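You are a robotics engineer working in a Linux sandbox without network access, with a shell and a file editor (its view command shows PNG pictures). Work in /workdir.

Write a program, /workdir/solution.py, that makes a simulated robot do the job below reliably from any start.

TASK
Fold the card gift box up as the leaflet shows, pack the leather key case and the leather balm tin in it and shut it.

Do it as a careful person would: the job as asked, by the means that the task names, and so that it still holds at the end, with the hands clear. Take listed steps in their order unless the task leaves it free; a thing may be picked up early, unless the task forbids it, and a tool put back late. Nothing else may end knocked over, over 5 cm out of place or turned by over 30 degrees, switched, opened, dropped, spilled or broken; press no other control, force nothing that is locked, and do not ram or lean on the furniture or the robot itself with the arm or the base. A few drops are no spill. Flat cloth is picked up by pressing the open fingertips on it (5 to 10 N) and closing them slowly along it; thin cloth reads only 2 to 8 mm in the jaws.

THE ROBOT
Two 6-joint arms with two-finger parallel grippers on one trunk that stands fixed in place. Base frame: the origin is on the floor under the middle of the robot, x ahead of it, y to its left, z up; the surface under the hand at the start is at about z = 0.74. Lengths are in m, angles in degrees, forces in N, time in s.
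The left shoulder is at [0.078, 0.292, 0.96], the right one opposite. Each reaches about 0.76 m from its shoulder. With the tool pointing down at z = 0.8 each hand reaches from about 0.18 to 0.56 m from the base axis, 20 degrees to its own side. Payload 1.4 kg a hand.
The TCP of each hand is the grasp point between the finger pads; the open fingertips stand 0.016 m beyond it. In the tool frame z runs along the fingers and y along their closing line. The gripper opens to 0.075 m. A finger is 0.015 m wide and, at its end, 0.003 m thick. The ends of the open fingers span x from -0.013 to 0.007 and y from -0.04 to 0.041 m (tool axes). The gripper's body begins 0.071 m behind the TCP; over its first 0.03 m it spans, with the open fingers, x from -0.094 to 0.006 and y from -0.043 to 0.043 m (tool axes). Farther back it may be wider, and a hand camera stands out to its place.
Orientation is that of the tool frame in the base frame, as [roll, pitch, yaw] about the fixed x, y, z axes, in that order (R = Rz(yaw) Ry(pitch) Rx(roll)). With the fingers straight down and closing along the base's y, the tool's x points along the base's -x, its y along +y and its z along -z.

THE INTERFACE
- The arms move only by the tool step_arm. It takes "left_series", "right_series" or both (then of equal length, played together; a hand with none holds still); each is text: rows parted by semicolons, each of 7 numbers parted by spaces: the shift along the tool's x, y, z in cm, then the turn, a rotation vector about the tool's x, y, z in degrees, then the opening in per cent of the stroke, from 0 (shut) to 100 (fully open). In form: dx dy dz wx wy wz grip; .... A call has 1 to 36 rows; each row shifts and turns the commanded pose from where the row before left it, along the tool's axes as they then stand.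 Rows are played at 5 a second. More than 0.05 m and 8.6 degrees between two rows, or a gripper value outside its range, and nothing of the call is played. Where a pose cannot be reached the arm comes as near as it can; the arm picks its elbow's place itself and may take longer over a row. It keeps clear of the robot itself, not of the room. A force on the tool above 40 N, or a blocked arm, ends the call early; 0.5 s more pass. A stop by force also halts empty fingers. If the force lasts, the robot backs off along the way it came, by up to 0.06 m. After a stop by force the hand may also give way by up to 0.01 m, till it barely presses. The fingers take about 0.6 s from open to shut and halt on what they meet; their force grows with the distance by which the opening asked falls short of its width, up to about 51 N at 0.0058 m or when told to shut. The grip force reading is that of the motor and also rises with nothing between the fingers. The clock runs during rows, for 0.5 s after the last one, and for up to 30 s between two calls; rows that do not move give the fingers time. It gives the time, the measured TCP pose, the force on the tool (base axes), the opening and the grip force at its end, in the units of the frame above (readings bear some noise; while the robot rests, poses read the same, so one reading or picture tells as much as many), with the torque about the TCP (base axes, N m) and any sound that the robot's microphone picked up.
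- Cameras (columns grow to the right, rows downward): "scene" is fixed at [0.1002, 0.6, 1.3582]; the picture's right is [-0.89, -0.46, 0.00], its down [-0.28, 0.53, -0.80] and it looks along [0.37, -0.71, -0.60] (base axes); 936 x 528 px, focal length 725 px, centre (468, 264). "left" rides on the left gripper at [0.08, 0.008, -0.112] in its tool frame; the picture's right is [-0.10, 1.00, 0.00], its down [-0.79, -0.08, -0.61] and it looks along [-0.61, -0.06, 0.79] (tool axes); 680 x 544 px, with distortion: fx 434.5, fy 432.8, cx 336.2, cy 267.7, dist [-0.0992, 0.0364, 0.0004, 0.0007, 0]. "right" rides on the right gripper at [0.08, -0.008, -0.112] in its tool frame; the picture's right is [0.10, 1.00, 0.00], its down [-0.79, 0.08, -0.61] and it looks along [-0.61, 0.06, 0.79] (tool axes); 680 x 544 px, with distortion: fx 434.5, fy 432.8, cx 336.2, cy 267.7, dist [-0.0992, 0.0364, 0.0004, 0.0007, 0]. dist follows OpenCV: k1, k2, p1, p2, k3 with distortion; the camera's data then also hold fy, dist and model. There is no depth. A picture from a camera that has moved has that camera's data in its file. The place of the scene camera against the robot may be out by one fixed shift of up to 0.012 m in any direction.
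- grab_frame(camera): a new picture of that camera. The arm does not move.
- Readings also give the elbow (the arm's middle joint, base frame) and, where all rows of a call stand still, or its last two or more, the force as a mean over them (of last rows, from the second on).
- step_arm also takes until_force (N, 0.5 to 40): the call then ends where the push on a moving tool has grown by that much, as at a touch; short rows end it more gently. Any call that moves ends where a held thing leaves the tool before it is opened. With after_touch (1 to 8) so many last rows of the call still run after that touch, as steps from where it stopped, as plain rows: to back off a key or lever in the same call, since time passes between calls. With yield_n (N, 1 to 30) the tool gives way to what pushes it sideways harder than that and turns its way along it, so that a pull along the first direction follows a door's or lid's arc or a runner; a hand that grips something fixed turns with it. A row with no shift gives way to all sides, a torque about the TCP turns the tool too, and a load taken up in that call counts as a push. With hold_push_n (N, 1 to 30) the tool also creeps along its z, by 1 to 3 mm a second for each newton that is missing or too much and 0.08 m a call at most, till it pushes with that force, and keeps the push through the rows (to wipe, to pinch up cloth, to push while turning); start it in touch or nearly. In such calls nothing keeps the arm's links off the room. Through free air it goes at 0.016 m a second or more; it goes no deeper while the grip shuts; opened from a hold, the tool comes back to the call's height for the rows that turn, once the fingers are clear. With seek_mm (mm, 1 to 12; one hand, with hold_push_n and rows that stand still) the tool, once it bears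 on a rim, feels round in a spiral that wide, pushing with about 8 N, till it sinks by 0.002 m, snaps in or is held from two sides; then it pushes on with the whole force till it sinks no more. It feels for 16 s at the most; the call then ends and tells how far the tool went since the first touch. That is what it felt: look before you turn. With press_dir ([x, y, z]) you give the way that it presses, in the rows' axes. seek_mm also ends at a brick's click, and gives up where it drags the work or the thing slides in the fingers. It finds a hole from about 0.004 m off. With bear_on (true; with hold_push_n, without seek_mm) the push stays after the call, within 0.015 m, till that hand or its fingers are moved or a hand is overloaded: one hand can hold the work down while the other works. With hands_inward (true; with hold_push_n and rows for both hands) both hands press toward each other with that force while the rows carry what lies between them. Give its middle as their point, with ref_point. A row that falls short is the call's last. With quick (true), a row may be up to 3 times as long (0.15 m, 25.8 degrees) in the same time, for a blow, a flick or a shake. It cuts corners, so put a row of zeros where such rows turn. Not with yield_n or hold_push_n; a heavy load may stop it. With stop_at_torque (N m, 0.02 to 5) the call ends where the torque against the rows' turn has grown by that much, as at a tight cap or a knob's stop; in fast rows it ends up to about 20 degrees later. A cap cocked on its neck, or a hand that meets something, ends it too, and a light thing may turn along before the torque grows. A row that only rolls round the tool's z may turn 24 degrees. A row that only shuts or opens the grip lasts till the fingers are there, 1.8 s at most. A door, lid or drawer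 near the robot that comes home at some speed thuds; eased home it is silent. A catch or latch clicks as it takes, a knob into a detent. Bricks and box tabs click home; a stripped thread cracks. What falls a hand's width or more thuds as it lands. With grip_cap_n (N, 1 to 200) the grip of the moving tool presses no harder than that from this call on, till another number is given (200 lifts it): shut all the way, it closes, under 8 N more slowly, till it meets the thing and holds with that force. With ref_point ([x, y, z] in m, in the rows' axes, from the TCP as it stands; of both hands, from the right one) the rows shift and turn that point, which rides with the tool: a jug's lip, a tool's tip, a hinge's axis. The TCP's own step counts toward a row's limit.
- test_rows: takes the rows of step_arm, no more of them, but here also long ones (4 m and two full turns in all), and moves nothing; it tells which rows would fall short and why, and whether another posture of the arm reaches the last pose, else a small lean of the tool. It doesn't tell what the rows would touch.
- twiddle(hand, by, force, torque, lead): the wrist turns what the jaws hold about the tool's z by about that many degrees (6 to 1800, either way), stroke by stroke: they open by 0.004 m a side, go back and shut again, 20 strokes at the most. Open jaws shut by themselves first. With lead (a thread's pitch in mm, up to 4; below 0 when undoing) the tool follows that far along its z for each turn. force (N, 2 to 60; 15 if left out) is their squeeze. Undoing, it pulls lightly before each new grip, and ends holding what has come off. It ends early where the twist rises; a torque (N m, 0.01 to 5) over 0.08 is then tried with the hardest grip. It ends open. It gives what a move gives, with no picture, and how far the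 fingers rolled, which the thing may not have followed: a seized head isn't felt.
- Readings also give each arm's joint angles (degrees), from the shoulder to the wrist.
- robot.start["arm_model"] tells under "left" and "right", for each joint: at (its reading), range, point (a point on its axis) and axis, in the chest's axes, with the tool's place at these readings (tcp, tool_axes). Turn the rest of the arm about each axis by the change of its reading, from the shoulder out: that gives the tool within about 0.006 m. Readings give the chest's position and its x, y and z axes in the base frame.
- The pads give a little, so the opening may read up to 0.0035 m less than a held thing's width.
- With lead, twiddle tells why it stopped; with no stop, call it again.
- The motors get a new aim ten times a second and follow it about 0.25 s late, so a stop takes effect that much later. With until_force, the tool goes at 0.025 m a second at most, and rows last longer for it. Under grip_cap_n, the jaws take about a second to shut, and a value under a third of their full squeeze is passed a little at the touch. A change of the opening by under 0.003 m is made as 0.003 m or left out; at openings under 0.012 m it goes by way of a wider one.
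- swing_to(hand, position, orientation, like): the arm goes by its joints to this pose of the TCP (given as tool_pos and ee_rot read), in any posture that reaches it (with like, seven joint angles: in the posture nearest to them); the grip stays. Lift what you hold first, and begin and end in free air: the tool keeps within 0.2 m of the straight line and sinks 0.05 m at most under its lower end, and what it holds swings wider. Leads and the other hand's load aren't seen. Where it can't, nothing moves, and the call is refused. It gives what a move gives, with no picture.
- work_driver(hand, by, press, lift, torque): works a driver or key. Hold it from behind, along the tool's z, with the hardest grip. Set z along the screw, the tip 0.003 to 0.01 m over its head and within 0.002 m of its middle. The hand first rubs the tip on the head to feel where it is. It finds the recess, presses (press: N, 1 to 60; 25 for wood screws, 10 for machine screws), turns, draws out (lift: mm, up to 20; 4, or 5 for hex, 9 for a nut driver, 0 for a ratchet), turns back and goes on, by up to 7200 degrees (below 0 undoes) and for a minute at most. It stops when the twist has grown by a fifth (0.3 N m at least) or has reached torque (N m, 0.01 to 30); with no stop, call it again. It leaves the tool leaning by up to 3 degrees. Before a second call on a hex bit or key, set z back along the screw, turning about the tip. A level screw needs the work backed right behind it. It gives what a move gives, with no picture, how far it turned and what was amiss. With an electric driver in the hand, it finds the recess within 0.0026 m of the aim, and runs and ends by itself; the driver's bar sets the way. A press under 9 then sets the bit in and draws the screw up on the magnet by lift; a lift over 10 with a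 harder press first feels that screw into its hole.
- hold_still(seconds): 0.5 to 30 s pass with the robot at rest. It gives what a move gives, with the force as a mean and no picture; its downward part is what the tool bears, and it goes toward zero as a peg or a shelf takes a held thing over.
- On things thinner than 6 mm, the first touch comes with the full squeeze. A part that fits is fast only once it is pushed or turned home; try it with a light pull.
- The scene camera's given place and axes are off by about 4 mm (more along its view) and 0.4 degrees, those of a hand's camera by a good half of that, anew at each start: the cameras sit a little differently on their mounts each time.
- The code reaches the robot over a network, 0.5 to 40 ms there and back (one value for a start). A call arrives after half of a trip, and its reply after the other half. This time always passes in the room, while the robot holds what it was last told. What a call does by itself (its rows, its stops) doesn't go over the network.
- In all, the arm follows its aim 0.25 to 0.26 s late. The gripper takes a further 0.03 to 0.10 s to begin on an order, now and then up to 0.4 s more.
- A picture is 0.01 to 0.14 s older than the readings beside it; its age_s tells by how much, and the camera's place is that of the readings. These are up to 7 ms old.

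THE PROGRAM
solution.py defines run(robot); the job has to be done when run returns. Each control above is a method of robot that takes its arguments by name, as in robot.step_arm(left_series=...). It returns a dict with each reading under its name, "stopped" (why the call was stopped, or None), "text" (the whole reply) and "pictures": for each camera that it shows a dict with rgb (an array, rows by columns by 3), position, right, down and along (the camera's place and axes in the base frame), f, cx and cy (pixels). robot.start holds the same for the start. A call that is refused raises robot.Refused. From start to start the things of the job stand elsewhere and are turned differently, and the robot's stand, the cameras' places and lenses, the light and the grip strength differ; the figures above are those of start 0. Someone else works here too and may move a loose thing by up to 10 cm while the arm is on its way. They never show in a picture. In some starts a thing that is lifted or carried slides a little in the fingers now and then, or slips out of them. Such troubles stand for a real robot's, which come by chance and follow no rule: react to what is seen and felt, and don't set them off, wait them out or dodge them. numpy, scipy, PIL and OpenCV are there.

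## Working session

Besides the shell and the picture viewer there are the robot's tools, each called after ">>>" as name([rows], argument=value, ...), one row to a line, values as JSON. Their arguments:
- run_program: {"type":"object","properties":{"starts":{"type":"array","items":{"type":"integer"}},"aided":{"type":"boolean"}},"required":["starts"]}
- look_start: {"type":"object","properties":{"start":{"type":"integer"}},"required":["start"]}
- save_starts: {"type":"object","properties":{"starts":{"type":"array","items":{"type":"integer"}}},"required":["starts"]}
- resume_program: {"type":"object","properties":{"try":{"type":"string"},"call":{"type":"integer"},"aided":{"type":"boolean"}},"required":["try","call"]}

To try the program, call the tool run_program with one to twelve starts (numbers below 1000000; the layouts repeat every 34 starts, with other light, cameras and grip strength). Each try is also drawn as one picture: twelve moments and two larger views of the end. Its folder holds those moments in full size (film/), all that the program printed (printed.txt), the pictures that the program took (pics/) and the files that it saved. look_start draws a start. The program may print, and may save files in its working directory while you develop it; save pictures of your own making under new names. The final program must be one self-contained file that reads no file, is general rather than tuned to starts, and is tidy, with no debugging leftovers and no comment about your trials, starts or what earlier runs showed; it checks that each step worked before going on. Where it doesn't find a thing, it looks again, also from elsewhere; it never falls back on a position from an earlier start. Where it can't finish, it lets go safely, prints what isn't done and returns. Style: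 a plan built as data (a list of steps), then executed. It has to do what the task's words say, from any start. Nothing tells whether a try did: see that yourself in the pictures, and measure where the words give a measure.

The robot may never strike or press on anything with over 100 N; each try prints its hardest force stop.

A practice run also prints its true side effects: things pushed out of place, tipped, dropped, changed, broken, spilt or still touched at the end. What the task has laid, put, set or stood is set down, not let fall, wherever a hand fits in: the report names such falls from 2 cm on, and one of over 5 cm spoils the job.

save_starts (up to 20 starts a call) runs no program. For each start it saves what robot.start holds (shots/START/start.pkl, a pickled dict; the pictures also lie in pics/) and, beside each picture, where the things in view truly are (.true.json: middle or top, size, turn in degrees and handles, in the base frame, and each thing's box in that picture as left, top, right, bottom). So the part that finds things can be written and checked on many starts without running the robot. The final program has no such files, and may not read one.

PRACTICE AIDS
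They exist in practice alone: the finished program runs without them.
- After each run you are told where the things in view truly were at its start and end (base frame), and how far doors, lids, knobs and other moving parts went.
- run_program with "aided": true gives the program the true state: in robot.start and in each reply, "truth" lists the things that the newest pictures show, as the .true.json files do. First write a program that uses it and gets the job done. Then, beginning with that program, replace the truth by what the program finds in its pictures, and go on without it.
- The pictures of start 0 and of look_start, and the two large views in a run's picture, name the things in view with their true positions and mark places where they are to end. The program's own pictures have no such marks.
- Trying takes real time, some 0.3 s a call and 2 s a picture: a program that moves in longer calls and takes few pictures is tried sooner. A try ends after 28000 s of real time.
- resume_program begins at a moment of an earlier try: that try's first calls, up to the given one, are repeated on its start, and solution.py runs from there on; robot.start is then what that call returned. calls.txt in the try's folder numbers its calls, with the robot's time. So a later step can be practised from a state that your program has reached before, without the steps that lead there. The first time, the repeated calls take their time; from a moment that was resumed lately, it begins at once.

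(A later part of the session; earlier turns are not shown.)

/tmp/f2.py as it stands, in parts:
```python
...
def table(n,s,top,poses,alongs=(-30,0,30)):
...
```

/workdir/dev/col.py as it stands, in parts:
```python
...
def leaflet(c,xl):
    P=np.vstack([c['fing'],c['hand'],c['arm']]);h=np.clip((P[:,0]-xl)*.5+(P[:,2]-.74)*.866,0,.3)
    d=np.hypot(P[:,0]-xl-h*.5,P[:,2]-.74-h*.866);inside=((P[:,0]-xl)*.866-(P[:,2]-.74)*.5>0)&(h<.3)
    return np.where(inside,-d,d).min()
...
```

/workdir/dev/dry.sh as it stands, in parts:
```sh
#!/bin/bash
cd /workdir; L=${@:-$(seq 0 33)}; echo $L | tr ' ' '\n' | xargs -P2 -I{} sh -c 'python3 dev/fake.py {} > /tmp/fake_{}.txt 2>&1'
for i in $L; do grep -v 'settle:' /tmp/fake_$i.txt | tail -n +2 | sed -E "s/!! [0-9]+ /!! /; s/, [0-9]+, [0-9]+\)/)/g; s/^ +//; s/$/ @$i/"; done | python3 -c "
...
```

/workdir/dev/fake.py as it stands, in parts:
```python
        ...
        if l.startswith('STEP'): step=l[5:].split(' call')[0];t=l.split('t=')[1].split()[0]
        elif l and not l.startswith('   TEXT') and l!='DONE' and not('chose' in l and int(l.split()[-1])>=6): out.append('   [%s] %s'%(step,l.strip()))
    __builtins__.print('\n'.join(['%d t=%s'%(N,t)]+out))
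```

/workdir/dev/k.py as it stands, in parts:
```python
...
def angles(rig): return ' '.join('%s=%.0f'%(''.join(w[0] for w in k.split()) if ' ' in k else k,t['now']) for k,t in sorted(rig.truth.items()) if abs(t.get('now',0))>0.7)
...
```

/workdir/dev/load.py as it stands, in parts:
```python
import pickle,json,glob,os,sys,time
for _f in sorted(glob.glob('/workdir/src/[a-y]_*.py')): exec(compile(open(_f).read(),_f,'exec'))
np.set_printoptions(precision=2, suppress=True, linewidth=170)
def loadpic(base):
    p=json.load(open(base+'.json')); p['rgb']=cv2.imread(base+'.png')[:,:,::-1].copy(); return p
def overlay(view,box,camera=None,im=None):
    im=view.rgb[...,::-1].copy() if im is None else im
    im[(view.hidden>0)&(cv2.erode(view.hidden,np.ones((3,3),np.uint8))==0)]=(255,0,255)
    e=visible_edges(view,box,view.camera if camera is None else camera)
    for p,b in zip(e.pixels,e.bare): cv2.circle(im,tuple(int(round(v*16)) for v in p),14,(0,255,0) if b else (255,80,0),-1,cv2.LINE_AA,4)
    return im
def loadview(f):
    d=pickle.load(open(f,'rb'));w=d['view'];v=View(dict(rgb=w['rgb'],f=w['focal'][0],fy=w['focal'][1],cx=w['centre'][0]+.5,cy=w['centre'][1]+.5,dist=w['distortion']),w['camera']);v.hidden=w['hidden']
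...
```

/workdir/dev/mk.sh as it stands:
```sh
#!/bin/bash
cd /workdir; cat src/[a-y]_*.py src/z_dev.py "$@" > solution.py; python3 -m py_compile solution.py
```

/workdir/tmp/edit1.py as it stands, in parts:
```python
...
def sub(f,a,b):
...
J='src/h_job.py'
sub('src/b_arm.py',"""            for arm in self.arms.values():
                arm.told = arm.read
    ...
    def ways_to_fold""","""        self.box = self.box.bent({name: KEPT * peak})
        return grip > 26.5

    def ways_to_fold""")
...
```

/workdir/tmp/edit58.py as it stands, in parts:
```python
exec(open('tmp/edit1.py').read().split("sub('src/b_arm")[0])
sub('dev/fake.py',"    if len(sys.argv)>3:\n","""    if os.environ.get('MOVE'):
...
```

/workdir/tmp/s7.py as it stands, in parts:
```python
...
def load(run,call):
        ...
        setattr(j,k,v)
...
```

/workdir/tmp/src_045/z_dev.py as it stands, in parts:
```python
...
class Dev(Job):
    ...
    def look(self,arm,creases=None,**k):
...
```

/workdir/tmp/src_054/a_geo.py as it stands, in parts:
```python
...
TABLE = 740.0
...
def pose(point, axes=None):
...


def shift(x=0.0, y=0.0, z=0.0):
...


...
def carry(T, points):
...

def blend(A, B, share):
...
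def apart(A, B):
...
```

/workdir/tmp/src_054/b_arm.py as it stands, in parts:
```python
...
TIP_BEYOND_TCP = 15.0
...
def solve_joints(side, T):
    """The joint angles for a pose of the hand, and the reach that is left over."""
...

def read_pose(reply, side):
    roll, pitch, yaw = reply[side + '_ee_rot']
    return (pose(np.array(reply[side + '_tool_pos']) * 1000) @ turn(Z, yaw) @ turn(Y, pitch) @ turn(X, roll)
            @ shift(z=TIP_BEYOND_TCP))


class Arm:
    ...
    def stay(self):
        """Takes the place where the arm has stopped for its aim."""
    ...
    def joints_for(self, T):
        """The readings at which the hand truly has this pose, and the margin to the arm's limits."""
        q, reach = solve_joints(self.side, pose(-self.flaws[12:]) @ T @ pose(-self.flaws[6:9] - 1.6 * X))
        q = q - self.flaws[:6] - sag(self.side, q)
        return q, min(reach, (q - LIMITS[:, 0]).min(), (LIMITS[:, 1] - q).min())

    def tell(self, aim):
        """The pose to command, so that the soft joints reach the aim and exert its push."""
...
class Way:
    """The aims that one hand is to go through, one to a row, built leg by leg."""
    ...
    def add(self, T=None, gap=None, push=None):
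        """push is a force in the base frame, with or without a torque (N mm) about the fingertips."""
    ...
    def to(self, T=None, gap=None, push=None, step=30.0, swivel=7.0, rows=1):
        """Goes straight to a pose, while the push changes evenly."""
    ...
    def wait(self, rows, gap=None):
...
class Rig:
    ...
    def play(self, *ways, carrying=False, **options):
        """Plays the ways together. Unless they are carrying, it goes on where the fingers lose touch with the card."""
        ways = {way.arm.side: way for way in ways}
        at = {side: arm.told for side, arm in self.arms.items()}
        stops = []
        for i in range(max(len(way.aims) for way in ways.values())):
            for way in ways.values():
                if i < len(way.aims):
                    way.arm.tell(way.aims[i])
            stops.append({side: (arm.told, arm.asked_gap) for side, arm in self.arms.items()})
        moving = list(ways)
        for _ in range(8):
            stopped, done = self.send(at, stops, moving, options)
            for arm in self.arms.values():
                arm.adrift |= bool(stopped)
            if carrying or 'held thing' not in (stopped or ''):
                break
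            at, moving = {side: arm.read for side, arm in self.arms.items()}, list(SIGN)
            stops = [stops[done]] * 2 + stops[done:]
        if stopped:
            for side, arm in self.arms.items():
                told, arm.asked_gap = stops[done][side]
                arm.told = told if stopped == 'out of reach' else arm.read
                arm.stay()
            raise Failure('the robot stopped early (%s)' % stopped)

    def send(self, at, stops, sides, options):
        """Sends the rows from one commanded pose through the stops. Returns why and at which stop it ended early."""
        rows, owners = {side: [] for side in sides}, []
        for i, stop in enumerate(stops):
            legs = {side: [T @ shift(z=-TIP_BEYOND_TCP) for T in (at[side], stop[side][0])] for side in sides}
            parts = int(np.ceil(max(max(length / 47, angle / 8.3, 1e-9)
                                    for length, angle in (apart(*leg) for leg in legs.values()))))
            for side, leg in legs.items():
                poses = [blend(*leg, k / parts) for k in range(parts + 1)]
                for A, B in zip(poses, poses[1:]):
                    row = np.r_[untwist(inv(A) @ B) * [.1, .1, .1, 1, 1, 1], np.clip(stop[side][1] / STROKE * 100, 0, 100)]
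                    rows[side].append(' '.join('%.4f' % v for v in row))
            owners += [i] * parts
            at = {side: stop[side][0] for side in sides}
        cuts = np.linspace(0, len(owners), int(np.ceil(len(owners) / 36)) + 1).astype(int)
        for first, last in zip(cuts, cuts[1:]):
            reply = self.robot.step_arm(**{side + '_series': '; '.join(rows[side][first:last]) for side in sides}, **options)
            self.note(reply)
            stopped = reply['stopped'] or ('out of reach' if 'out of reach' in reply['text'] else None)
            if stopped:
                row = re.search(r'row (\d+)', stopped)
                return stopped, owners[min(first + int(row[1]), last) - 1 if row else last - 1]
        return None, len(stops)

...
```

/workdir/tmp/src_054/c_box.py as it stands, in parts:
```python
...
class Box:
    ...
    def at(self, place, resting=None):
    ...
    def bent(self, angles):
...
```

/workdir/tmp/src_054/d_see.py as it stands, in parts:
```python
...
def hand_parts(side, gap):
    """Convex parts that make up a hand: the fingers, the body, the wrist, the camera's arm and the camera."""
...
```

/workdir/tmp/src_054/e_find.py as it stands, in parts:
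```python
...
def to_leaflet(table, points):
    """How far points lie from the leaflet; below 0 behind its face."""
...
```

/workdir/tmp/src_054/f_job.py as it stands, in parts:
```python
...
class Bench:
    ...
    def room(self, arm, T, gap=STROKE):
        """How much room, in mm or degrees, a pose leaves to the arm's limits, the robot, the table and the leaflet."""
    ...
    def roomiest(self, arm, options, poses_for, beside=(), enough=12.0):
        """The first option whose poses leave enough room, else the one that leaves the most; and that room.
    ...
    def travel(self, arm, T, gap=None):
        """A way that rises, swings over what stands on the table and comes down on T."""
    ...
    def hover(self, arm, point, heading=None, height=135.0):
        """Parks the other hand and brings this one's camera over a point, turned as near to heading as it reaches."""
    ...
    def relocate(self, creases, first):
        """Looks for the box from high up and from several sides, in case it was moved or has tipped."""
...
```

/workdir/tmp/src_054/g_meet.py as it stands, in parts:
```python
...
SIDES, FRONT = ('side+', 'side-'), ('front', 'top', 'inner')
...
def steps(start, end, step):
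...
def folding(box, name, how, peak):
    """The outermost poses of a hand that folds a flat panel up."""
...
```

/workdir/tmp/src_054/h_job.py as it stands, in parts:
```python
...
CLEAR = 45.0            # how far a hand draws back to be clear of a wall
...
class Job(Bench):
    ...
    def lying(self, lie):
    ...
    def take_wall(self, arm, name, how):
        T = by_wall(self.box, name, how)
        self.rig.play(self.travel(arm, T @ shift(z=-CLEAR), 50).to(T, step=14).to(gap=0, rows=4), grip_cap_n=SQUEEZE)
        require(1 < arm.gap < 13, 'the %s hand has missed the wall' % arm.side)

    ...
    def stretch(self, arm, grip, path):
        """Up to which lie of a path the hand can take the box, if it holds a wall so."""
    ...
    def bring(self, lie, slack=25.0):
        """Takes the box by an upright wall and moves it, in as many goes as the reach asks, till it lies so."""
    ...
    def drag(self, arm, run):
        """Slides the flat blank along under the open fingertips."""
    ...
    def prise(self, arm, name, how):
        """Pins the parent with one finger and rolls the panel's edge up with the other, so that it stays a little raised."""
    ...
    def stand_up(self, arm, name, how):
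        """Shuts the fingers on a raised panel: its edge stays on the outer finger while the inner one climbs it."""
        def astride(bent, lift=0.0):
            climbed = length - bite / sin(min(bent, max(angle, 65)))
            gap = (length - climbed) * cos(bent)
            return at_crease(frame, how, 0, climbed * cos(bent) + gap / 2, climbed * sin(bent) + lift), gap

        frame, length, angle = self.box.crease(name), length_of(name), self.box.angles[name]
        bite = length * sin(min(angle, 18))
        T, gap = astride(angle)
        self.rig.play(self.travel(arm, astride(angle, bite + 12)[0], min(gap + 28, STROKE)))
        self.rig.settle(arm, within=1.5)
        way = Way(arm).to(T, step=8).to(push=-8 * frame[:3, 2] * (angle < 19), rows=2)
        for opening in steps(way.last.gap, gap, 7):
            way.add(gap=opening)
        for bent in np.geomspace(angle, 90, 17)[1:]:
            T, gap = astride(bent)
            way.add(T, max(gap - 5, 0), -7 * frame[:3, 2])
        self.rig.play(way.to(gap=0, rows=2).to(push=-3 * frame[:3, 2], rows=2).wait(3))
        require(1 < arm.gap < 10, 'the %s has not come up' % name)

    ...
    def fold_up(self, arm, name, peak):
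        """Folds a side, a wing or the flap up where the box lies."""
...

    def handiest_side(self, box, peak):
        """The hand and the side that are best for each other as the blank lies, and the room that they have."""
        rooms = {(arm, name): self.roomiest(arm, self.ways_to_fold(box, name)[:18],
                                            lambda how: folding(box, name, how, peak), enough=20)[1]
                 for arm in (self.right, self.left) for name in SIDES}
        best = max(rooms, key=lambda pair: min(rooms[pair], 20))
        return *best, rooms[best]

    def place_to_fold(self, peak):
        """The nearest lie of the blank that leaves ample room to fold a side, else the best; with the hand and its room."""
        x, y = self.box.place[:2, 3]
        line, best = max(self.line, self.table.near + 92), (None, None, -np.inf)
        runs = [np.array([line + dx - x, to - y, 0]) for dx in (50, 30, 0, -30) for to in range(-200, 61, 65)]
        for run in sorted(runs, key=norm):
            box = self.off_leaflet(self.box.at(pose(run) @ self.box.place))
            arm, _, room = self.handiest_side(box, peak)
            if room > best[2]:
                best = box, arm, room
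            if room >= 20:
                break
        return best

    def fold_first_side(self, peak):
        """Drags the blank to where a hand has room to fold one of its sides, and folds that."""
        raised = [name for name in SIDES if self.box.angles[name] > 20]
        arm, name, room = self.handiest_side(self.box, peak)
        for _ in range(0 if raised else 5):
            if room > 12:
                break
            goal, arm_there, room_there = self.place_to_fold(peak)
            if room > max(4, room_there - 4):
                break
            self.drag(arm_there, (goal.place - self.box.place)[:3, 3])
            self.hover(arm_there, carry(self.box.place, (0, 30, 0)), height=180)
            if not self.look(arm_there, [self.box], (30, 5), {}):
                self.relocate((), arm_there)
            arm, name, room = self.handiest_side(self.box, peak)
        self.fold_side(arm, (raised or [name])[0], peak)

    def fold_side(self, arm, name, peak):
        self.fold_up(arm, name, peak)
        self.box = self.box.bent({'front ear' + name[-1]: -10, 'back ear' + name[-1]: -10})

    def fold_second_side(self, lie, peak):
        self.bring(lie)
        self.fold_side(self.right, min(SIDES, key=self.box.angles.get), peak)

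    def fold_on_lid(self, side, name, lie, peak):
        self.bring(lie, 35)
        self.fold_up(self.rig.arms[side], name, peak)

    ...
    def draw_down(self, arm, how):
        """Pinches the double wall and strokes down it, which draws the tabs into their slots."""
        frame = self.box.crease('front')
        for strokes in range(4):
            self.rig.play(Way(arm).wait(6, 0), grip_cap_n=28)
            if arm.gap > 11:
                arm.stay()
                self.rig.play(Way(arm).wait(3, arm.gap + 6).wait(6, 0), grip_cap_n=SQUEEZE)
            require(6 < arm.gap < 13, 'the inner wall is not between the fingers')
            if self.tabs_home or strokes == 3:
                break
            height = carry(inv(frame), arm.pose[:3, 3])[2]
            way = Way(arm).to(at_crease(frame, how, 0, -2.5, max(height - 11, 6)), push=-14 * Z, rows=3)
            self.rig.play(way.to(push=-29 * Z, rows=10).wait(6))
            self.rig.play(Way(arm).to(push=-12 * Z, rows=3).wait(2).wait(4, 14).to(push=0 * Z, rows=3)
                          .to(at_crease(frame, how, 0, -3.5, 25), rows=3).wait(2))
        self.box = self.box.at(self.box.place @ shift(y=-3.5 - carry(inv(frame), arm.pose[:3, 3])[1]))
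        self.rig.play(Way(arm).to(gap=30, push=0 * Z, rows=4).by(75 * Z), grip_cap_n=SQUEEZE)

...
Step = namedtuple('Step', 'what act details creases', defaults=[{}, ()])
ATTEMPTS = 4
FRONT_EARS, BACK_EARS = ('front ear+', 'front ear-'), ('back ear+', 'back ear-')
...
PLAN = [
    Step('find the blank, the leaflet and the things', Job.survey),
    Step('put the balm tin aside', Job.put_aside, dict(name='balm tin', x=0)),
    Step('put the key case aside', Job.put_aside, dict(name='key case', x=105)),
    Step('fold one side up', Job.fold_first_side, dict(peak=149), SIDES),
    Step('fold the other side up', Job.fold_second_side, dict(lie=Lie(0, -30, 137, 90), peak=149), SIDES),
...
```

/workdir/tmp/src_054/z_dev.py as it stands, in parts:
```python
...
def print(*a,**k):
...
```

```bash
cd /workdir && cat > tmp/t14.py <<'EOF'
import sys;sys.argv=['x']
exec(open('tmp/s7.py').read().split("if __name__")[0])
np.set_printoptions(precision=0,suppress=True)
j=load('054_start14',111);print(j.table.near,j.table.leaflet[:2,3],j.right.flaws)
class Stop(Exception): pass
def play(*ways,**o):
    for w in ways:
        for a in w.aims:
            told=w.arm.tell(a)
            print(w.arm.side[0],carry(inv(j.box.place),a.pose[:3,3]),a.gap,w.arm.goal,'room %.0f leaf %.0f'%(j.room(w.arm,a.pose),to_leaflet(j.table,np.vstack(hand_parts(w.arm.side,a.gap)and[carry(a.pose,p) for p in hand_parts(w.arm.side,a.gap)])).min()))
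    if any(w.arm is j.right for w in ways): raise Stop
j.rig.play=play;j.rig.realign=lambda a:None
try: j.bring(PLAN[4].details['lie'])
except Stop: pass
EOF
python3 tmp/t14.py; sed -n 110,116p runs/054_start14/calls.txt
```

```text
224.0 [ 600. -184.] [-1. -1. -0.  6.  0. -3.  1.  0. -0. -0. -0. -0. 16.  2. -5.]
r [-33.  39. 154.] 75.0 [ 32.  41.  63.  69.  90. -61.] room 37 leaf 161
r [-47.  32. 142.] 50 [ 32.  46.  57.  71.  90. -61.] room 34 leaf 154
r [-60.  27. 129.] 50 [ 32.  52.  51.  72.  89. -61.] room 31 leaf 136
r [-71.  22. 114.] 50 [ 32.  57.  44.  74.  89. -61.] room 28 leaf 119
r [-82.  17.  98.] 50 [ 32.  62.  38.  75.  89. -61.] room 15 leaf 103
r [-88.  15.  75.] 50 [ 32.  65.  37.  73.  89. -61.] room 14 leaf 86
r [-88.  15.  64.] 50 [ 32.  65.  40.  70.  89. -61.] room 19 leaf 80
r [-88.  15.  52.] 50 [ 32.  65.  42.  68.  89. -61.] room 24 leaf 75
r [-87.  15.  41.] 50 [ 32.  65.  44.  65.  89. -61.] room 29 leaf 69
r [-87.  15.  30.] 50 [ 32.  66.  46.  63.  89. -61.] room 33 leaf 64
r [-87.  15.  30.] 0 [ 32.  66.  46.  63.  89. -61.] room 33 leaf 86
r [-87.  15.  30.] 0 [ 32.  66.  46.  63.  89. -61.] room 33 leaf 86
r [-87.  15.  30.] 0 [ 32.  66.  46.  63.  89. -61.] room 33 leaf 86
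r [-87.  15.  30.] 0 [ 32.  66.  46.  63.  89. -61.] room 33 leaf 86
110 232.0 s step_arm
111 232.0 s grab_frame
112 236.3 s step_arm
113 237.2 s step_arm
114 238.2 s step_arm
115 240.1 s step_arm
116 244.9 s step_arm
```

View /workdir/runs/054_start14/film.png

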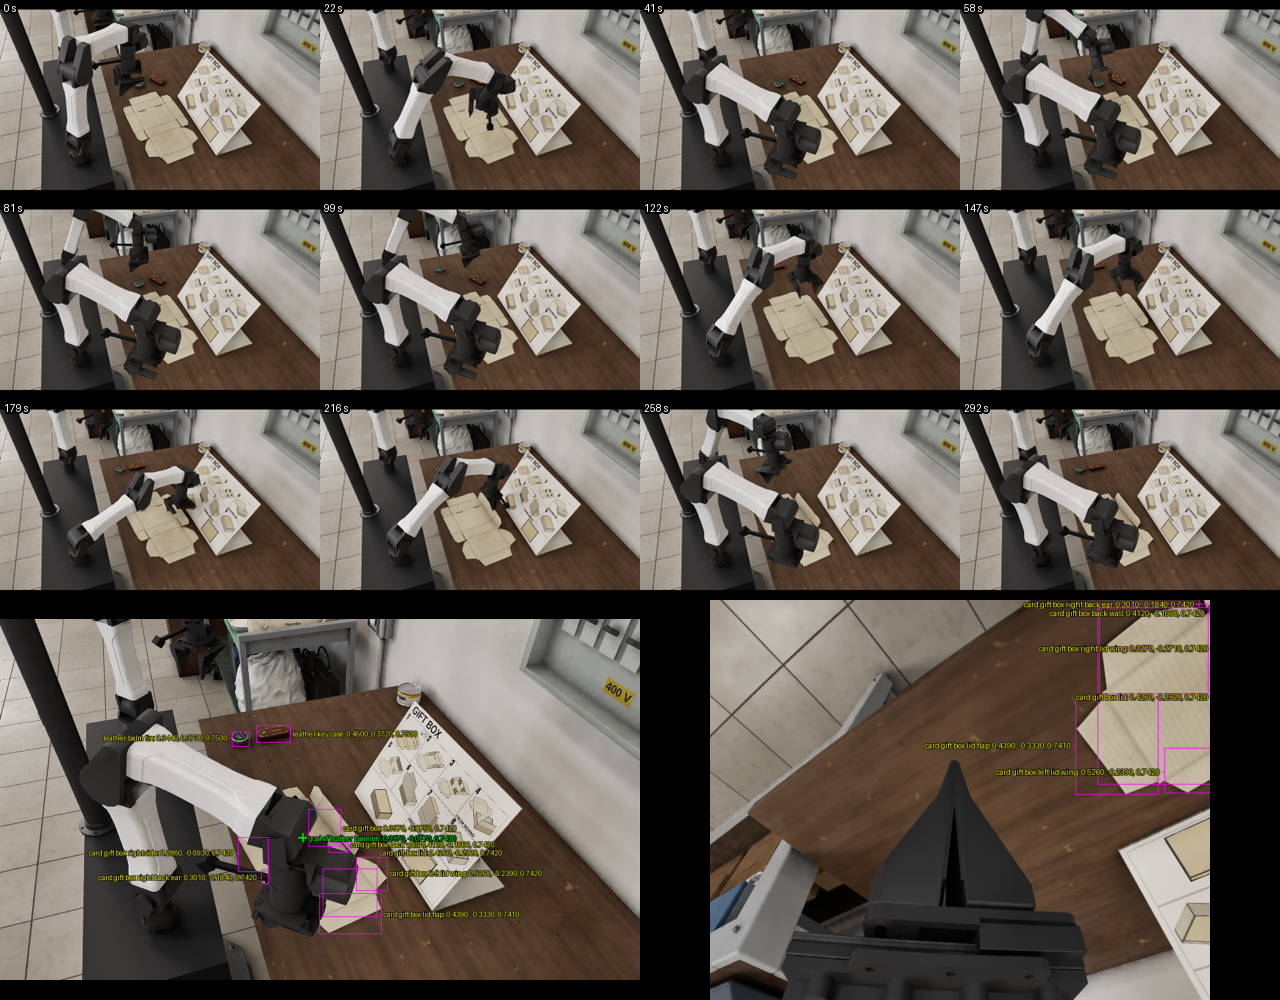

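```bash
cd /workdir && python3 dev/brief.py 054_start28 "fold one side" | cut -c1-150 | grep -v "relieve\|back_off"| head -60; python3 dev/brief.py 054_start30 "fold one side" | cut -c1-150 | grep -v "relieve\|back_off"| head -40
```

```text
== 054_start28
STEP fold one side up call 61 t=113 07:19:25
 chose drag:3 R ((0, 0), -164, 0) room 76
 63 drag:7 R[4 5 1] a[9 6 0] F[-7 -7 11] g74.9/0 | 464 -190 174 
 64 drag:10 R[6 5 1] a[10 8 1] F[-5 -4 11] g74.9/0 | 459 -196 174 
 65 drag:12 R[5 3 31] a[0 2 0] F[-1 -1 -2] g74.9/0 | 459 -196 174 
 67 look R m0.000 s8870 459 -198 174 | err [0 2] 0.3 m0.000 
 chose grip:1 R (0, 10, 25) room 14
 69 look R m0.000 s7372 459 -198 174 s-=0 | err [0 2] 0.1 s-=0 m0.000 
 chose grip:1 R (0, 10, 25) room 15
 70 prise:11 R[-110 27 5] a[-1 0 2] F[-2 -1 2] g74.9/0 | 459 -196 174 
 74 prise:14 R[-109 25 -4] a[-2 1 5] F[-2 0 22] g74.7/0 | 459 -196 174 
 75 prise:17 R[-103 26 -4] a[-3 1 5] F[0 1 20] g63.6/13 | 460 -196 174 
 STOP 76 stopped in row 12 (right hand): the arm was blocked (hand on something outside)
 76 prise:25 R[-113 27 14] a[0 -1 0] F[-2 0 20] g43.1/0 | 460 -196 174 s-=9 
PRINT Trying to fold one side up: the robot stopped early (stopped in row 12 (right hand): the arm was blocked (hand on something outside))
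 87 look L m0.000 s4470 463 -196 174 s+=1 s-=8 | err [-1 0] 0.1 s+=0 s-=8 m0.000 
 chose grip:1 R (180, 0, 0) room 16
 90 look R m0.000 s7670 462 -197 174 s-=8 | err [1 1] 0.1 s-=8 m0.000 
 chose grip:1 R (180, 0, 0) room 17
 91 prise:11 R[-108 -1 9] a[-2 1 2] F[-2 0 0] g75.0/0 | 462 -196 174 
 95 prise:14 R[-110 2 -4] a[-1 -1 4] F[4 1 19] g74.9/0 | 462 -196 174 
 96 prise:17 R[-103 2 -3] a[-2 -1 4] F[-4 0 17] g62.5/13 | 463 -197 174 
 STOP 97 stopped in row 11 (right hand): the force on the tool passed its limit at 40 N (the readings are from after the stop); the commanded pose is 
 97 prise:25 R[-110 0 14] a[0 -1 0] F[-2 1 19] g51.5/0 | 460 -197 174 s-=12 
PRINT Trying to fold one side up: the robot stopped early (stopped in row 11 (right hand): the force on the tool passed its limit at 40 N (the reading
 108 look L m0.000 s4467 461 -196 174 s+=1 s-=12 | err [-1 0] 0.1 s+=0 s-=12 m0.000 
 chose grip:1 R (180, 10, 25) room 13
 111 look R m0.000 s7642 459 -196 174 s-=12 | err [1 0] 0.1 s-=12 m0.000 
 chose grip:1 R (0, 10, 25) room 16
 112 prise:11 R[-109 26 13] a[-2 -1 2] F[12 3 1] g75.0/0 | 459 -196 174 
 116 prise:14 R[-107 24 -4] a[-4 1 5] F[2 0 23] g74.7/0 | 459 -196 174 
 117 prise:17 R[-102 24 -4] a[-1 1 5] F[-5 -1 21] g63.5/13 | 462 -196 174 
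 118 prise:25 R[-102 25 5] a[1 0 8] F[-1 0 20] g46.7/14 | 462 -196 174 s-=38 
 119 prise:33 R[-120 24 -2] a[12 1 3] F[2 1 21] g71.2/0 | 462 -196 174 s-=15 
 120 prise:17 R[-108 23 -3] a[6 2 4] F[-3 0 20] g48.1/14 | 462 -196 174 
 121 prise:25 R[-101 25 4] a[-6 0 8] F[-3 -1 21] g47.3/11 | 462 -196 174 s-=36 
 122 prise:33 R[-115 24 -3] a[2 1 4] F[3 0 21] g60.0/0 | 462 -196 174 s-=16 
 123 prise:34 R[-113 27 29] a[-1 -2 2] F[2 1 -1] g66.1/0 | 461 -196 174 
 125 look R m0.000 s7730 461 -196 174 s-=15 | err [0 0] -0.0 s-=16 m0.000 
 chose grip:1 R (180, 10, 25) room 12
 126 stand_up:10 R[-108 27 29] a[-3 -2 2] F[8 1 0] g75.0/0 | 461 -196 174 
 130 stand_up:18 R[-88 26 38] a[-4 -1 -2] F[5 2 3] g2.1/36 | 455 -196 174 s-=88 
 131 overbend:10 R[-54 25 20] a[1 0 -1] F[-3 0 8] g3.8/45 | 460 -197 174 s-=142 fe-=-10 be-=-10 
 133 overbend:15 R[-85 26 68] a[0 -1 -1] F[2 0 -2] g45.2/0 | 463 -196 174 s-=86 
 135 look R m0.003 s6680 463 -196 174 s-=89 | err [0 0] 0.0 s-=86 m0.000 
== 054_start30
STEP fold one side up call 66 t=119 07:20:10
 chose grip:1 R (0, 10, 25) room 12
 69 look R m0.000 s7159 447 -193 177 s-=0 | err [1 1] -0.1 s-=-0 m0.000 
 chose grip:1 R (0, 10, 25) room 13
 70 prise:11 R[-108 27 5] a[-2 -1 2] F[6 1 1] g74.7/0 | 447 -192 177 
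 72 prise:14 R[-108 28 -6] a[-3 -2 6] F[-1 -1 22] g74.5/0 | 447 -192 177 
 73 prise:17 R[-103 27 -4] a[-1 -1 5] F[-2 0 21] g64.4/16 | 449 -192 177 
 74 prise:25 R[-95 28 5] a[-8 -2 8] F[-3 0 21] g61.2/8 | 448 -192 177 s-=28 
 75 prise:33 R[-109 27 -4] a[0 -1 5] F[3 0 22] g72.0/0 | 448 -192 177 s-=9 
 76 prise:17 R[-102 27 -5] a[-1 -1 6] F[-5 -1 21] g62.8/11 | 449 -192 177 
 STOP 77 stopped in row 12 (right hand): the arm was blocked (hand on something outside)
 77 prise:25 R[-109 27 13] a[0 -1 0] F[-3 0 19] g45.5/11 | 450 -193 177 s-=35 
PRINT Trying to fold one side up: the robot stopped early (stopped in row 12 (right hand): the arm was blocked (hand on something outside))
 88 look L m0.000 s4546 448 -192 178 s+=0 s-=16 | err [-1 -1] -0.1 s+=0 s-=16 m0.000 
 chose drag:3 R ((0, 0), -164, 0) room 81
 90 drag:7 R[4 1 1] a[9 4 1] F[-6 -3 11] g74.5/0 | 443 -196 178 
 91 drag:10 R[5 0 0] a[10 5 1] F[-1 -2 11] g74.5/0 | 436 -200 178 
 92 drag:12 R[6 0 31] a[-1 -1 -1] F[-5 -2 -1] g74.7/0 | 436 -200 178 
 94 look R m0.000 s9001 436 -200 178 | err [0 0] 0.2 m0.000 
 chose grip:1 R (0, 10, 0) room 21
 96 look R m0.000 s7227 436 -200 178 s-=17 | err [0 1] -0.0 s-=16 m0.000 
 chose grip:1 R (0, 10, 0) room 21
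 97 stand_up:10 R[-110 0 28] a[0 0 1] F[-10 -2 0] g74.7/0 | 436 -200 178 
 98 stand_up:18 R[-88 2 38] a[-2 0 0] F[-3 0 3] g2.3/22 | 433 -198 177 s-=88 
 99 overbend:10 R[-55 1 19] a[0 0 0] F[-2 0 8] g3.7/56 | 434 -198 177 s-=142 fe-=-9 be-=-9 
 101 overbend:15 R[-86 3 67] a[1 0 0] F[2 1 -2] g45.3/0 | 439 -197 177 s-=86 fe-=-13 be-=-13 
 103 look R m0.004 s6258 438 -198 177 s-=89 | err [0 1] 0.1 s-=86 m0.000 
```

```bash
cd /workdir && cat > tmp/t15.py <<'EOF'
import sys;A=sys.argv[1:];sys.argv=['x']
exec(open('tmp/s7.py').read().split("if __name__")[0])
np.set_printoptions(precision=0,suppress=True)
j=load(A[0],int(A[1]));j.attempt=0
class Stop(Exception): pass
n=0
def play(*ways,**o):
    global n
    n+=1
    for w in ways:
        for a in w.aims:
            told=w.arm.tell(a)
            if n in(2,4): print(n,carry(inv(j.box.place),a.pose[:3,3]),'%.0f'%a.gap,w.arm.goal,solve_joints(w.arm.side,told)[0],'reach %.0f told %.0f'%(w.arm.joints_for(a.pose)[1],solve_joints(w.arm.side,told)[1]))
    w.arm.gap=64
    if n>=4: raise Stop
j.rig.play=play;j.rig.settle=lambda *a,**k:None
if len(A)>4: j.box=j.lying(PLAN[4].details['lie'])
try: j.prise(j.right,A[2],eval(A[3]))
except Stop: pass
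EOF
python3 tmp/t15.py 054_start30 66 side- "(0,10,25)" | awk 'NR%2==0'; echo;  python3 tmp/t15.py 054_start30 66 side+ "(180,10,0)" 1| awk 'NR%2==0'; for s in 15 16; do python3 dev/brief.py 054_start$s "fold the other side" | cut -c1-150 | grep -v "relieve\|back_off"| head -22; done
```

```text
2 [-111.   25.    1.] 75 [ 10.  70.  45.  63.  79. -76.] [ 10.  70.  45.  63.  79. -76.] reach 14 told 15
2 [-111.   25.    1.] 75 [ 10.  70.  45.  63.  79. -76.] [ 11.  75.  48.  63.  78. -76.] reach 14 told 19
2 [-111.   25.    1.] 75 [ 10.  70.  45.  63.  79. -76.] [ 11.  78.  49.  62.  78. -76.] reach 14 told 21
4 [-107.   25.    3.] 0 [ 11.  62.  59.  53.  80. -76.] [ 11.  70.  64.  53.  79. -75.] reach 35 told 44
4 [-107.   25.    7.] 0 [ 11.  54.  76.  37.  82. -75.] [ 12.  61.  81.  40.  81. -74.] reach 43 told 81
4 [-105.   25.   12.] 0 [ 12.  47.  89.  23.  84. -75.] [ 12.  55.  94.  29.  82. -73.] reach 43 told 118
4 [-105.   25.   13.] 0 [ 12.  45.  95.  16.  85. -75.] [ 13.  52. 100.  24.  82. -73.] reach 43 told 136
4 [-105.   25.   13.] 0 [ 12.  45.  95.  16.  85. -75.] [ 13.  52. 100.  24.  82. -73.] reach 43 told 136
4 [-105.   25.   13.] 0 [ 12.  45.  95.  16.  85. -75.] [ 13.  52. 100.  24.  82. -73.] reach 43 told 136

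2 [111.   0.   1.] 75 [54. 49. 86. 33. 93.  7.] [54. 49. 87. 32. 93.  8.] reach 55 told 97
2 [111.   0.   1.] 75 [54. 49. 86. 33. 93.  7.] [54. 54. 89. 33. 92.  8.] reach 55 told 104
2 [111.   0.   1.] 75 [54. 49. 86. 33. 93.  7.] [53. 56. 91. 33. 91.  8.] reach 55 told 108
4 [107.   0.   3.] 0 [52. 48. 87. 32. 89.  6.] [51. 54. 91. 33. 88.  6.] reach 56 told 110
4 [107.   0.   7.] 0 [49. 47. 88. 32. 81.  4.] [48. 54. 92. 33. 83.  3.] reach 56 told 111
4 [105.   0.  12.] 0 [45. 48. 88. 32. 73.  2.] [45. 55. 91. 34. 78.  1.] reach 56 told 109
4 [105.   0.  13.] 0 [44. 48. 87. 33. 69.  1.] [43. 55. 91. 34. 76. -1.] reach 55 told 107
4 [105.  -0.  13.] 0 [44. 48. 87. 33. 69.  1.] [43. 55. 91. 34. 76. -1.] reach 55 told 107
4 [105.  -0.  13.] 0 [44. 48. 87. 33. 69.  1.] [43. 55. 91. 34. 76. -1.] reach 55 told 107
== 054_start15
STEP fold the other side up call 97 t=186 07:21:13
 98 take_wall:2 R[-87 17 27] a[-1 -1 3] F[1 0 0] g2.2/51 | 448 -201 207 s-=88 
 99 carry_box:7 R[-88 15 27] a[-2 -2 3] F[11 1 1] g2.2/51 | 424 -118 207 
 100 let_go:1 R[-91 14 72] a[0 0 3] F[9 1 0] g44.8/0 | 424 -118 207 s-=86 
 102 look R m0.000 s9265 424 -118 207 | err [0 0] -0.0 m0.000 
 104 take_wall:2 L[-87 -3 28] a[1 1 2] F[2 -5 0] g1.9/51 | 426 -118 207 s-=89 
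 105 carry_box:7 L[-85 2 28] a[2 1 2] F[-2 0 2] g1.9/51 | 406 -22 161 
 106 let_go:1 L[-90 -26 71] a[5 0 -4] F[-7 1 -1] g44.8/0 | 405 -23 161 s-=86 
 108 look L m0.000 s8639 404 -23 161 | err [1 0] -0.2 m0.000 
 110 take_wall:2 R[-86 1 27] a[-1 0 3] F[3 3 1] g2.2/51 | 405 -23 161 s-=88 
 111 carry_box:7 R[-85 1 27] a[-2 -3 3] F[-2 -8 -1] g2.2/51 | 399 -32 138 
 112 let_go:1 R[-89 8 76] a[3 0 -2] F[0 -2 -1] g44.8/0 | 399 -33 137 s-=86 
 chose grip:1 R (180, 10, 0) room 27
 114 look R m0.000 s6568 397 -31 137 s+=1 | err [3 1] -0.1 s+=0 m0.000 
 chose grip:1 R (180, 10, 0) room 29
 115 prise:11 R[114 2 5] a[1 -1 1] F[0 0 2] g74.8/0 | 399 -33 137 
 117 prise:14 R[114 3 1] a[1 -2 0] F[1 -1 24] g74.5/0 | 399 -33 137 
 118 prise:17 R[108 2 1] a[-1 -1 0] F[3 2 22] g64.8/9 | 398 -31 137 
 119 prise:25 R[103 1 12] a[1 -1 1] F[4 -1 22] g62.4/12 | 398 -31 137 s+=28 
 120 prise:33 R[111 2 1] a[0 -1 0] F[1 3 22] g72.9/0 | 398 -31 137 s+=9 
 121 prise:17 R[108 1 1] a[-3 -1 0] F[3 0 22] g63.5/14 | 397 -30 138 
== 054_start16
STEP fold the other side up call 89 t=166 07:21:19
 90 take_wall:2 R[-85 1 27] a[-4 -1 3] F[2 3 0] g2.1/52 | 351 -61 157 s-=88 
 91 carry_box:7 R[-86 2 27] a[-2 -3 3] F[2 6 1] g2.1/52 | 376 -30 137 
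 92 let_go:1 R[-88 1 76] a[-1 1 -1] F[1 5 -1] g44.7/0 | 377 -29 137 s-=86 
 chose grip:1 R (180, 10, 0) room 29
 94 look R m0.000 s6665 377 -27 137 s+=3 | err [2 -1] 0.1 s+=0 m0.000 
 chose grip:1 R (180, 10, 0) room 29
 95 prise:11 R[113 1 7] a[0 -2 1] F[-1 2 2] g74.7/0 | 377 -29 137 
 99 prise:14 R[115 2 0] a[-1 -3 1] F[2 -3 24] g74.7/0 | 377 -29 137 
 100 prise:17 R[110 0 1] a[-5 -1 1] F[3 0 22] g65.7/11 | 375 -27 137 
 101 prise:25 R[92 0 7] a[10 -1 7] F[2 0 23] g35.7/0 | 375 -27 137 s+=6 
 102 prise:34 R[99 -3 45] a[3 1 -2] F[-1 -2 -2] g41.7/0 | 375 -27 137 
 104 look R m0.000 s6648 374 -26 138 s+=9 | err [2 -1] 0.0 s+=6 m0.000 
 chose grip:1 R (180, 10, 0) room 29
 105 prise:11 R[114 1 11] a[0 -1 1] F[1 1 1] g74.7/0 | 375 -27 137 
 109 prise:14 R[117 2 1] a[-3 -3 0] F[0 0 24] g74.7/0 | 375 -27 137 
 110 prise:17 R[111 2 1] a[-6 -2 0] F[3 -1 21] g63.3/11 | 373 -25 138 
 111 prise:25 R[106 2 11] a[-2 -3 2] F[4 1 24] g59.7/9 | 373 -25 137 s+=33 
 112 prise:33 R[115 1 1] a[-5 -2 0] F[0 2 24] g71.4/0 | 373 -25 137 s+=12 
 113 prise:17 R[110 2 1] a[-7 -3 0] F[5 -1 22] g60.9/13 | 371 -24 137 
 114 prise:25 R[106 2 11] a[-3 -3 2] F[4 0 23] g56.7/9 | 371 -24 137 s+=39 
```

```bash
cd /workdir && for s in 15 16; do grep -B3 -A3 "STOP.*40 N" runs/054_start$s/log.txt | cut -c1-130; echo; done; python3 dev/brief.py 054_start18 "roll the front" "raise the back" | cut -c1-150 | grep -v "relieve\|back_off"; grep -h "lock_front:1[14]" runs/054*/log.txt | cut -c1-120 | head -24
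```

```text
  126 look R m0.000 s6619 396 -29 137 s+=16 | err [3 0] 0.0 s+=14 m0.000 
   chose grip:1 R (180, 10, 0) room 29
  127 stand_up:10 R[114 3 29] a[0 -2 1] F[-2 5 1] g75.1/0 | 398 -31 137  
   STOP 131 stopped in row 11 (right hand): the force on the tool passed its limit at 40 N (the readings are from after the stop);
  131 stand_up:18 R[117 0 7] a[0 0 0] F[1 -1 2] g44.3/0 | 402 -34 137  
PRINT Trying to fold the other side up: the robot stopped early (stopped in row 11 (right hand): the force on the tool passed its 
  132 relieve:3 L[459 -235 209] a[1 0 0] F[0 1 0] g74.8/0 | 402 -34 137  

  118 look R m0.000 s6654 372 -25 137 s+=18 | err [2 0] 0.0 s+=15 m0.000 
   chose grip:1 R (180, 10, 0) room 27
  119 stand_up:10 R[116 0 29] a[-2 0 1] F[-1 2 2] g75.0/0 | 374 -27 137  
   STOP 123 stopped in row 8 (right hand): the force on the tool passed its limit at 40 N (the readings are from after the stop); 
  123 stand_up:18 R[110 2 6] a[0 0 0] F[0 -1 0] g60.9/0 | 373 -27 137  
PRINT Trying to fold the other side up: the robot stopped early (stopped in row 8 (right hand): the force on the tool passed its l
  124 relieve:3 L[430 -250 209] a[1 0 0] F[-1 0 1] g74.4/0 | 373 -27 137  
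--
  225 draw_down:4 L[-3 -64 14] a[1 0 -7] F[-1 0 3] g8.7/25 | 390 -32 180 in=107 
   TEXT 226 heard: click, click
  226 draw_down:13 L[0 -68 7] a[-2 3 1] F[0 1 28] g9.0/26 | 390 -32 180 to=80 in=100 
   STOP 227 stopped in row 7 (left hand): the force on the tool passed its limit at 40 N (the readings are from after the stop); t
  227 draw_down:14 L[-2 -67 3] a[0 -1 0] F[-1 0 1] g19.5/0 | 390 -32 180  
PRINT Trying to roll the front wall over the ears: the robot stopped early (stopped in row 7 (left hand): the force on the tool pa
  228 relieve:3 L[-2 -66 3] a[0 0 0] F[0 0 0] g14.4/0 | 390 -31 180  

== 054_start18
STEP roll the front wall over the ears call 212 t=488 07:29:54
 chose roll_front:8 L (180, 10, 0) room 88
 213 roll_front:10 L[5 -185 73] a[-1 0 2] F[-3 -1 1] g74.5/0 | 404 -31 180 
 chose pin:2 R ((0, 49), -97, 45) room 8
 214 pin:5 R[2 49 12] a[0 0 1] F[2 1 1] g0.0/40 | 404 -31 180 
 215 pin:7 R[6 54 -2] a[-4 -6 7] F[3 1 26] g0.0/39 | 404 -31 180 
 216 roll_over:7 L[3 -89 76] a[-1 -2 -1] F[2 -2 1] g59.8/0 | 404 -31 180 fr=90 to=5 in=4 s-=84 fe-=90 
 217 roll_over:13 L[4 -51 37] a[-1 -1 7] F[1 -2 5] g45.1/1 | 404 -31 180 to=88 in=14 s+=90 fe+=96 s-=89 fe-=94 
 218 roll_over:13 L[3 -50 29] a[0 1 1] F[1 -1 6] g40.3/1 | 404 -31 180 to=98 in=23 fe+=93 fe-=92 
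 219 roll_over:13 L[3 -53 18] a[0 0 -4] F[2 -2 5] g31.8/2 | 404 -31 180 in=48 
 STOP 220 stopped in row 14 (left hand): the held thing left the tool
 221 roll_over:19 L[2 -62 12] a[1 -1 -5] F[-4 3 2] g13.3/6 | 404 -30 180 to=71 in=103 fe+=90 fe-=90 
 222 draw_down:4 L[3 -63 12] a[0 1 -5] F[-1 0 2] g8.8/25 | 405 -30 180 in=109 
 TEXT 223 heard: click, click
 223 draw_down:13 L[6 -67 7] a[-2 3 1] F[1 -1 27] g8.8/27 | 405 -30 180 to=80 in=100 
 STOP 224 stopped in row 7 (left hand): the force on the tool passed its limit at 40 N (the readings are from after the stop); the commanded pose is n
 224 draw_down:14 L[5 -65 3] a[-1 -1 0] F[-1 2 0] g14.0/0 | 405 -30 180 
PRINT Trying to roll the front wall over the ears: the robot stopped early (stopped in row 7 (left hand): the force on the tool passed its limit at 40
 236 look L m0.000 s3715 406 -28 180 fr=81 | err [-1 -4] 0.1 fr=90 m0.000 
 238 look L m0.000 s4299 404 -30 180 fr=81 to=14 in=88 | err [1 -2] 0.0 fr=90 to=80 in=99 m0.000 
 238 look L m0.000 s4298 403 -30 180 fr=90 to=98 in=89 | err [2 -2] 0.2 fr=90 to=80 in=99 m0.000 
STEP press its tabs home call 238 t=552 07:31:26
 chose lock_front:4 L (180, 0, 0) room 39
 239 lock_front:5 L[3 -66 25] a[-2 1 2] F[4 -2 2] g43.7/0 | 405 -32 180 
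 240 draw_down:4 L[3 -65 22] a[-2 2 5] F[2 -1 0] g9.1/25 | 405 -30 180 
 241 draw_down:17 L[0 -63 101] a[1 0 0] F[-7 6 -2] g30.1/0 | 405 -30 180 
 242 lock_front:8 L[1 -62 66] a[-1 0 2] F[-1 1 1] g0.0/39 | 405 -30 180 
 245 lock_front:10 L[1 -64 51] a[0 1 4] F[0 0 24] g0.0/39 | 405 -30 180 to=90 in=89 
 247 lock_front:13 L[-1 -61 99] a[2 -1 -4] F[0 0 -2] g0.0/39 | 405 -30 180 
```

```bash
cd /workdir && cat > tmp/edit59.py <<'EOF'
exec(open('tmp/edit1.py').read().split("sub('src/b_arm")[0])
B='src/b_arm.py'
sub(B,'''        """The readings at which the hand truly has this pose, and the margin to the arm's limits."""''','''        """The readings at which the hand truly has this pose, and the margin to the joints' limits and to full stretch."""''')
sub(B,"return q, min(reach, (q","return q, min(0.4 * reach, (q")
sub(B,'''def read_pose(reply, side):''','''def rows_needed(side, start, end):
    """How many rows a step of the hand takes. Near the table the joints go slowly, since they lag unevenly."""
    length, angle = apart(start @ shift(z=-TIP_BEYOND_TCP), end @ shift(z=-TIP_BEYOND_TCP))
    swing = np.abs(solve_joints(side, end)[0] - solve_joints(side, start)[0])[1:4].max()
    return int(np.ceil(max(length / 47, angle / 8.3, swing / np.interp(end[2, 3] - TABLE, (110, 170), (4, 8)), 1)))


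def read_pose(reply, side):''')
sub(B,'''            legs = {side: [T @ shift(z=-TIP_BEYOND_TCP) for T in (at[side], stop[side][0])] for side in sides}
            parts = int(np.ceil(max(max(length / 47, angle / 8.3, 1e-9)
                                    for length, angle in (apart(*leg) for leg in legs.values()))))
            for side, leg in legs.items():
                poses = [blend(*leg, k / parts) for k in range(parts + 1)]
''','''            parts = max(rows_needed(side, at[side], stop[side][0]) for side in sides)
            for side in sides:
                poses = [blend(at[side], stop[side][0], k / parts) @ shift(z=-TIP_BEYOND_TCP) for k in range(parts + 1)]
''')
sub(J,"way = Way(arm).to(T, step=8).to(push=-8 * frame[:3, 2] * (angle < 19), rows=2)","way = Way(arm).to(T, step=7).wait(1).to(push=-8 * frame[:3, 2] * (angle < 19), rows=3)")
sub(J,"for opening in steps(way.last.gap, gap, 7):","for opening in steps(way.last.gap, gap, 5):")
sub(J,'''            self.rig.play(Way(arm).to(push=-12 * Z, rows=3).wait(2).wait(4, 14).to(push=0 * Z, rows=3)
''','''            arm.stay()
            self.rig.play(Way(arm).add(push=-22 * Z).to(push=-4 * Z, rows=3).wait(1).wait(4, 14).to(push=0 * Z, rows=2)
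''')
sub(J,"self.rig.play(self.travel(arm, T @ shift(z=-CLEAR), 50).to(T, step=14)","self.rig.play(self.travel(arm, T @ shift(z=-CLEAR), 50).wait(1).to(T, step=14)")
s=open(J).read()
a=s.index('    def handiest_side(');b=s.index('    def fold_on_lid(')
s=s[:a]+'''    def handiest_side(self, box, peak):
        """The hand and the side that are best for each other as the blank lies, and the room that they have.

        A side that has been raised already goes first.
        """
        names = [name for name in SIDES if box.angles[name] > 10] or SIDES
        rooms = {(arm, name): self.roomiest(arm, self.ways_to_fold(box, name)[:18],
                                            lambda how: folding(box, name, how, peak), enough=20)[1]
                 for arm in (self.right, self.left) for name in names}
        best = max(rooms, key=lambda pair: min(rooms[pair], 20))
        return *best, rooms[best]

'''+s[s.index('    def place_to_fold('):s.index('    def fold_first_side(')]+'''    def fold_first_side(self, peak):
        """Drags the blank to where a hand has room to fold one of its sides, and folds that."""
        arm, name, room = self.handiest_side(self.box, peak)
        for _ in range(5):
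            if room > 14:
                break
            goal, arm_there, room_there = self.place_to_fold(peak)
            if room > max(3, room_there - 3):
                break
            self.drag(arm_there, (goal.place - self.box.place)[:3, 3])
            self.hover(arm_there, carry(self.box.place, (0, 30, 0)), height=180)
            if not self.look(arm_there, [self.box], (30, 5), {}):
                self.relocate((), arm_there)
            arm, name, room = self.handiest_side(self.box, peak)
        self.fold_side(arm, name, peak)

    def fold_side(self, arm, name, peak):
        self.fold_up(arm, name, peak)
        self.box = self.box.bent({'front ear' + name[-1]: -10, 'back ear' + name[-1]: -10})

    def fold_second_side(self, lie, peak):
        if max(self.box.angles[name] for name in SIDES) < 75:
            self.fold_first_side(peak)
        self.bring(lie)
        self.fold_side(self.right, min(SIDES, key=self.box.angles.get), peak)

'''+s[b:]
s=s.replace('ATTEMPTS = 4','ATTEMPTS = 6')
open(J,'w').write(s)
sub('dev/fake.py',"int(l.split()[-1])>=6","float(l.split()[-1])>=int(os.environ.get('ROOM',6))")
sub('src/z_dev.py',"re.sub(r'np.\\w+\\(|(\\.\\d+\\)?)','',str(o))","re.sub(r'np.\\w+\\(|(\\.\\d+\\)?)','',str(o)).replace('\\n','')[:40]")
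EOF
python3 tmp/edit59.py && dev/mk.sh dev/all.py && python3 dev/fake.py 14 && grep -c . /tmp/fake/14/log.txt && grep "STEP end" /tmp/fake/14/log.txt; ROOM=9 SEED=1 dev/dry.sh 2>&1 | tail -40
```

```text
14 t=812
56
STEP end call 262 t=812 07:44:34
[roll the front wall over the ears] chose pin:2 R ((0, 49), -96, 45)   0:8 4:8 9:8 22:8 
[roll the front wall over the ears] chose pin:2 R ((0, 49))   1:8 2:8 6:8 8:8 11:8 13:8 14:8 18:8 20:8 21:8 23:7 29:8 ...13
[shut the box] !! shut:10<carry_out , 'right')  5:-1 11:-1 17:-1 19:-1 20:-3 33:-3 
[shut the box] !! tuck_flap:25<shut  )  5:-1 8:-1 11:-1 12:-1 17:-1 26:-1 33:-1 
[shut the box] !! shut:18<carry_out  )  5:-1 8:-1 11:-1 12:-1 17:-1 26:-1 29:-1 32:-1 33:-2 
[roll the front wall over the ears] chose pin:2 R ((0, 49), -97, 45)   7:7 10:8 16:8 17:8 19:8 25:8 33:8 
[stand the box on its base] !! park:4<hover , 'right')  8:-1 
[pack the key case] !! hover:7<find , 'left')  13:-2 16:0 18:-4 21:0 
[roll the front wall over the ears] chose pin:2 R ((0, 49), -94, 45)   24:7 
```

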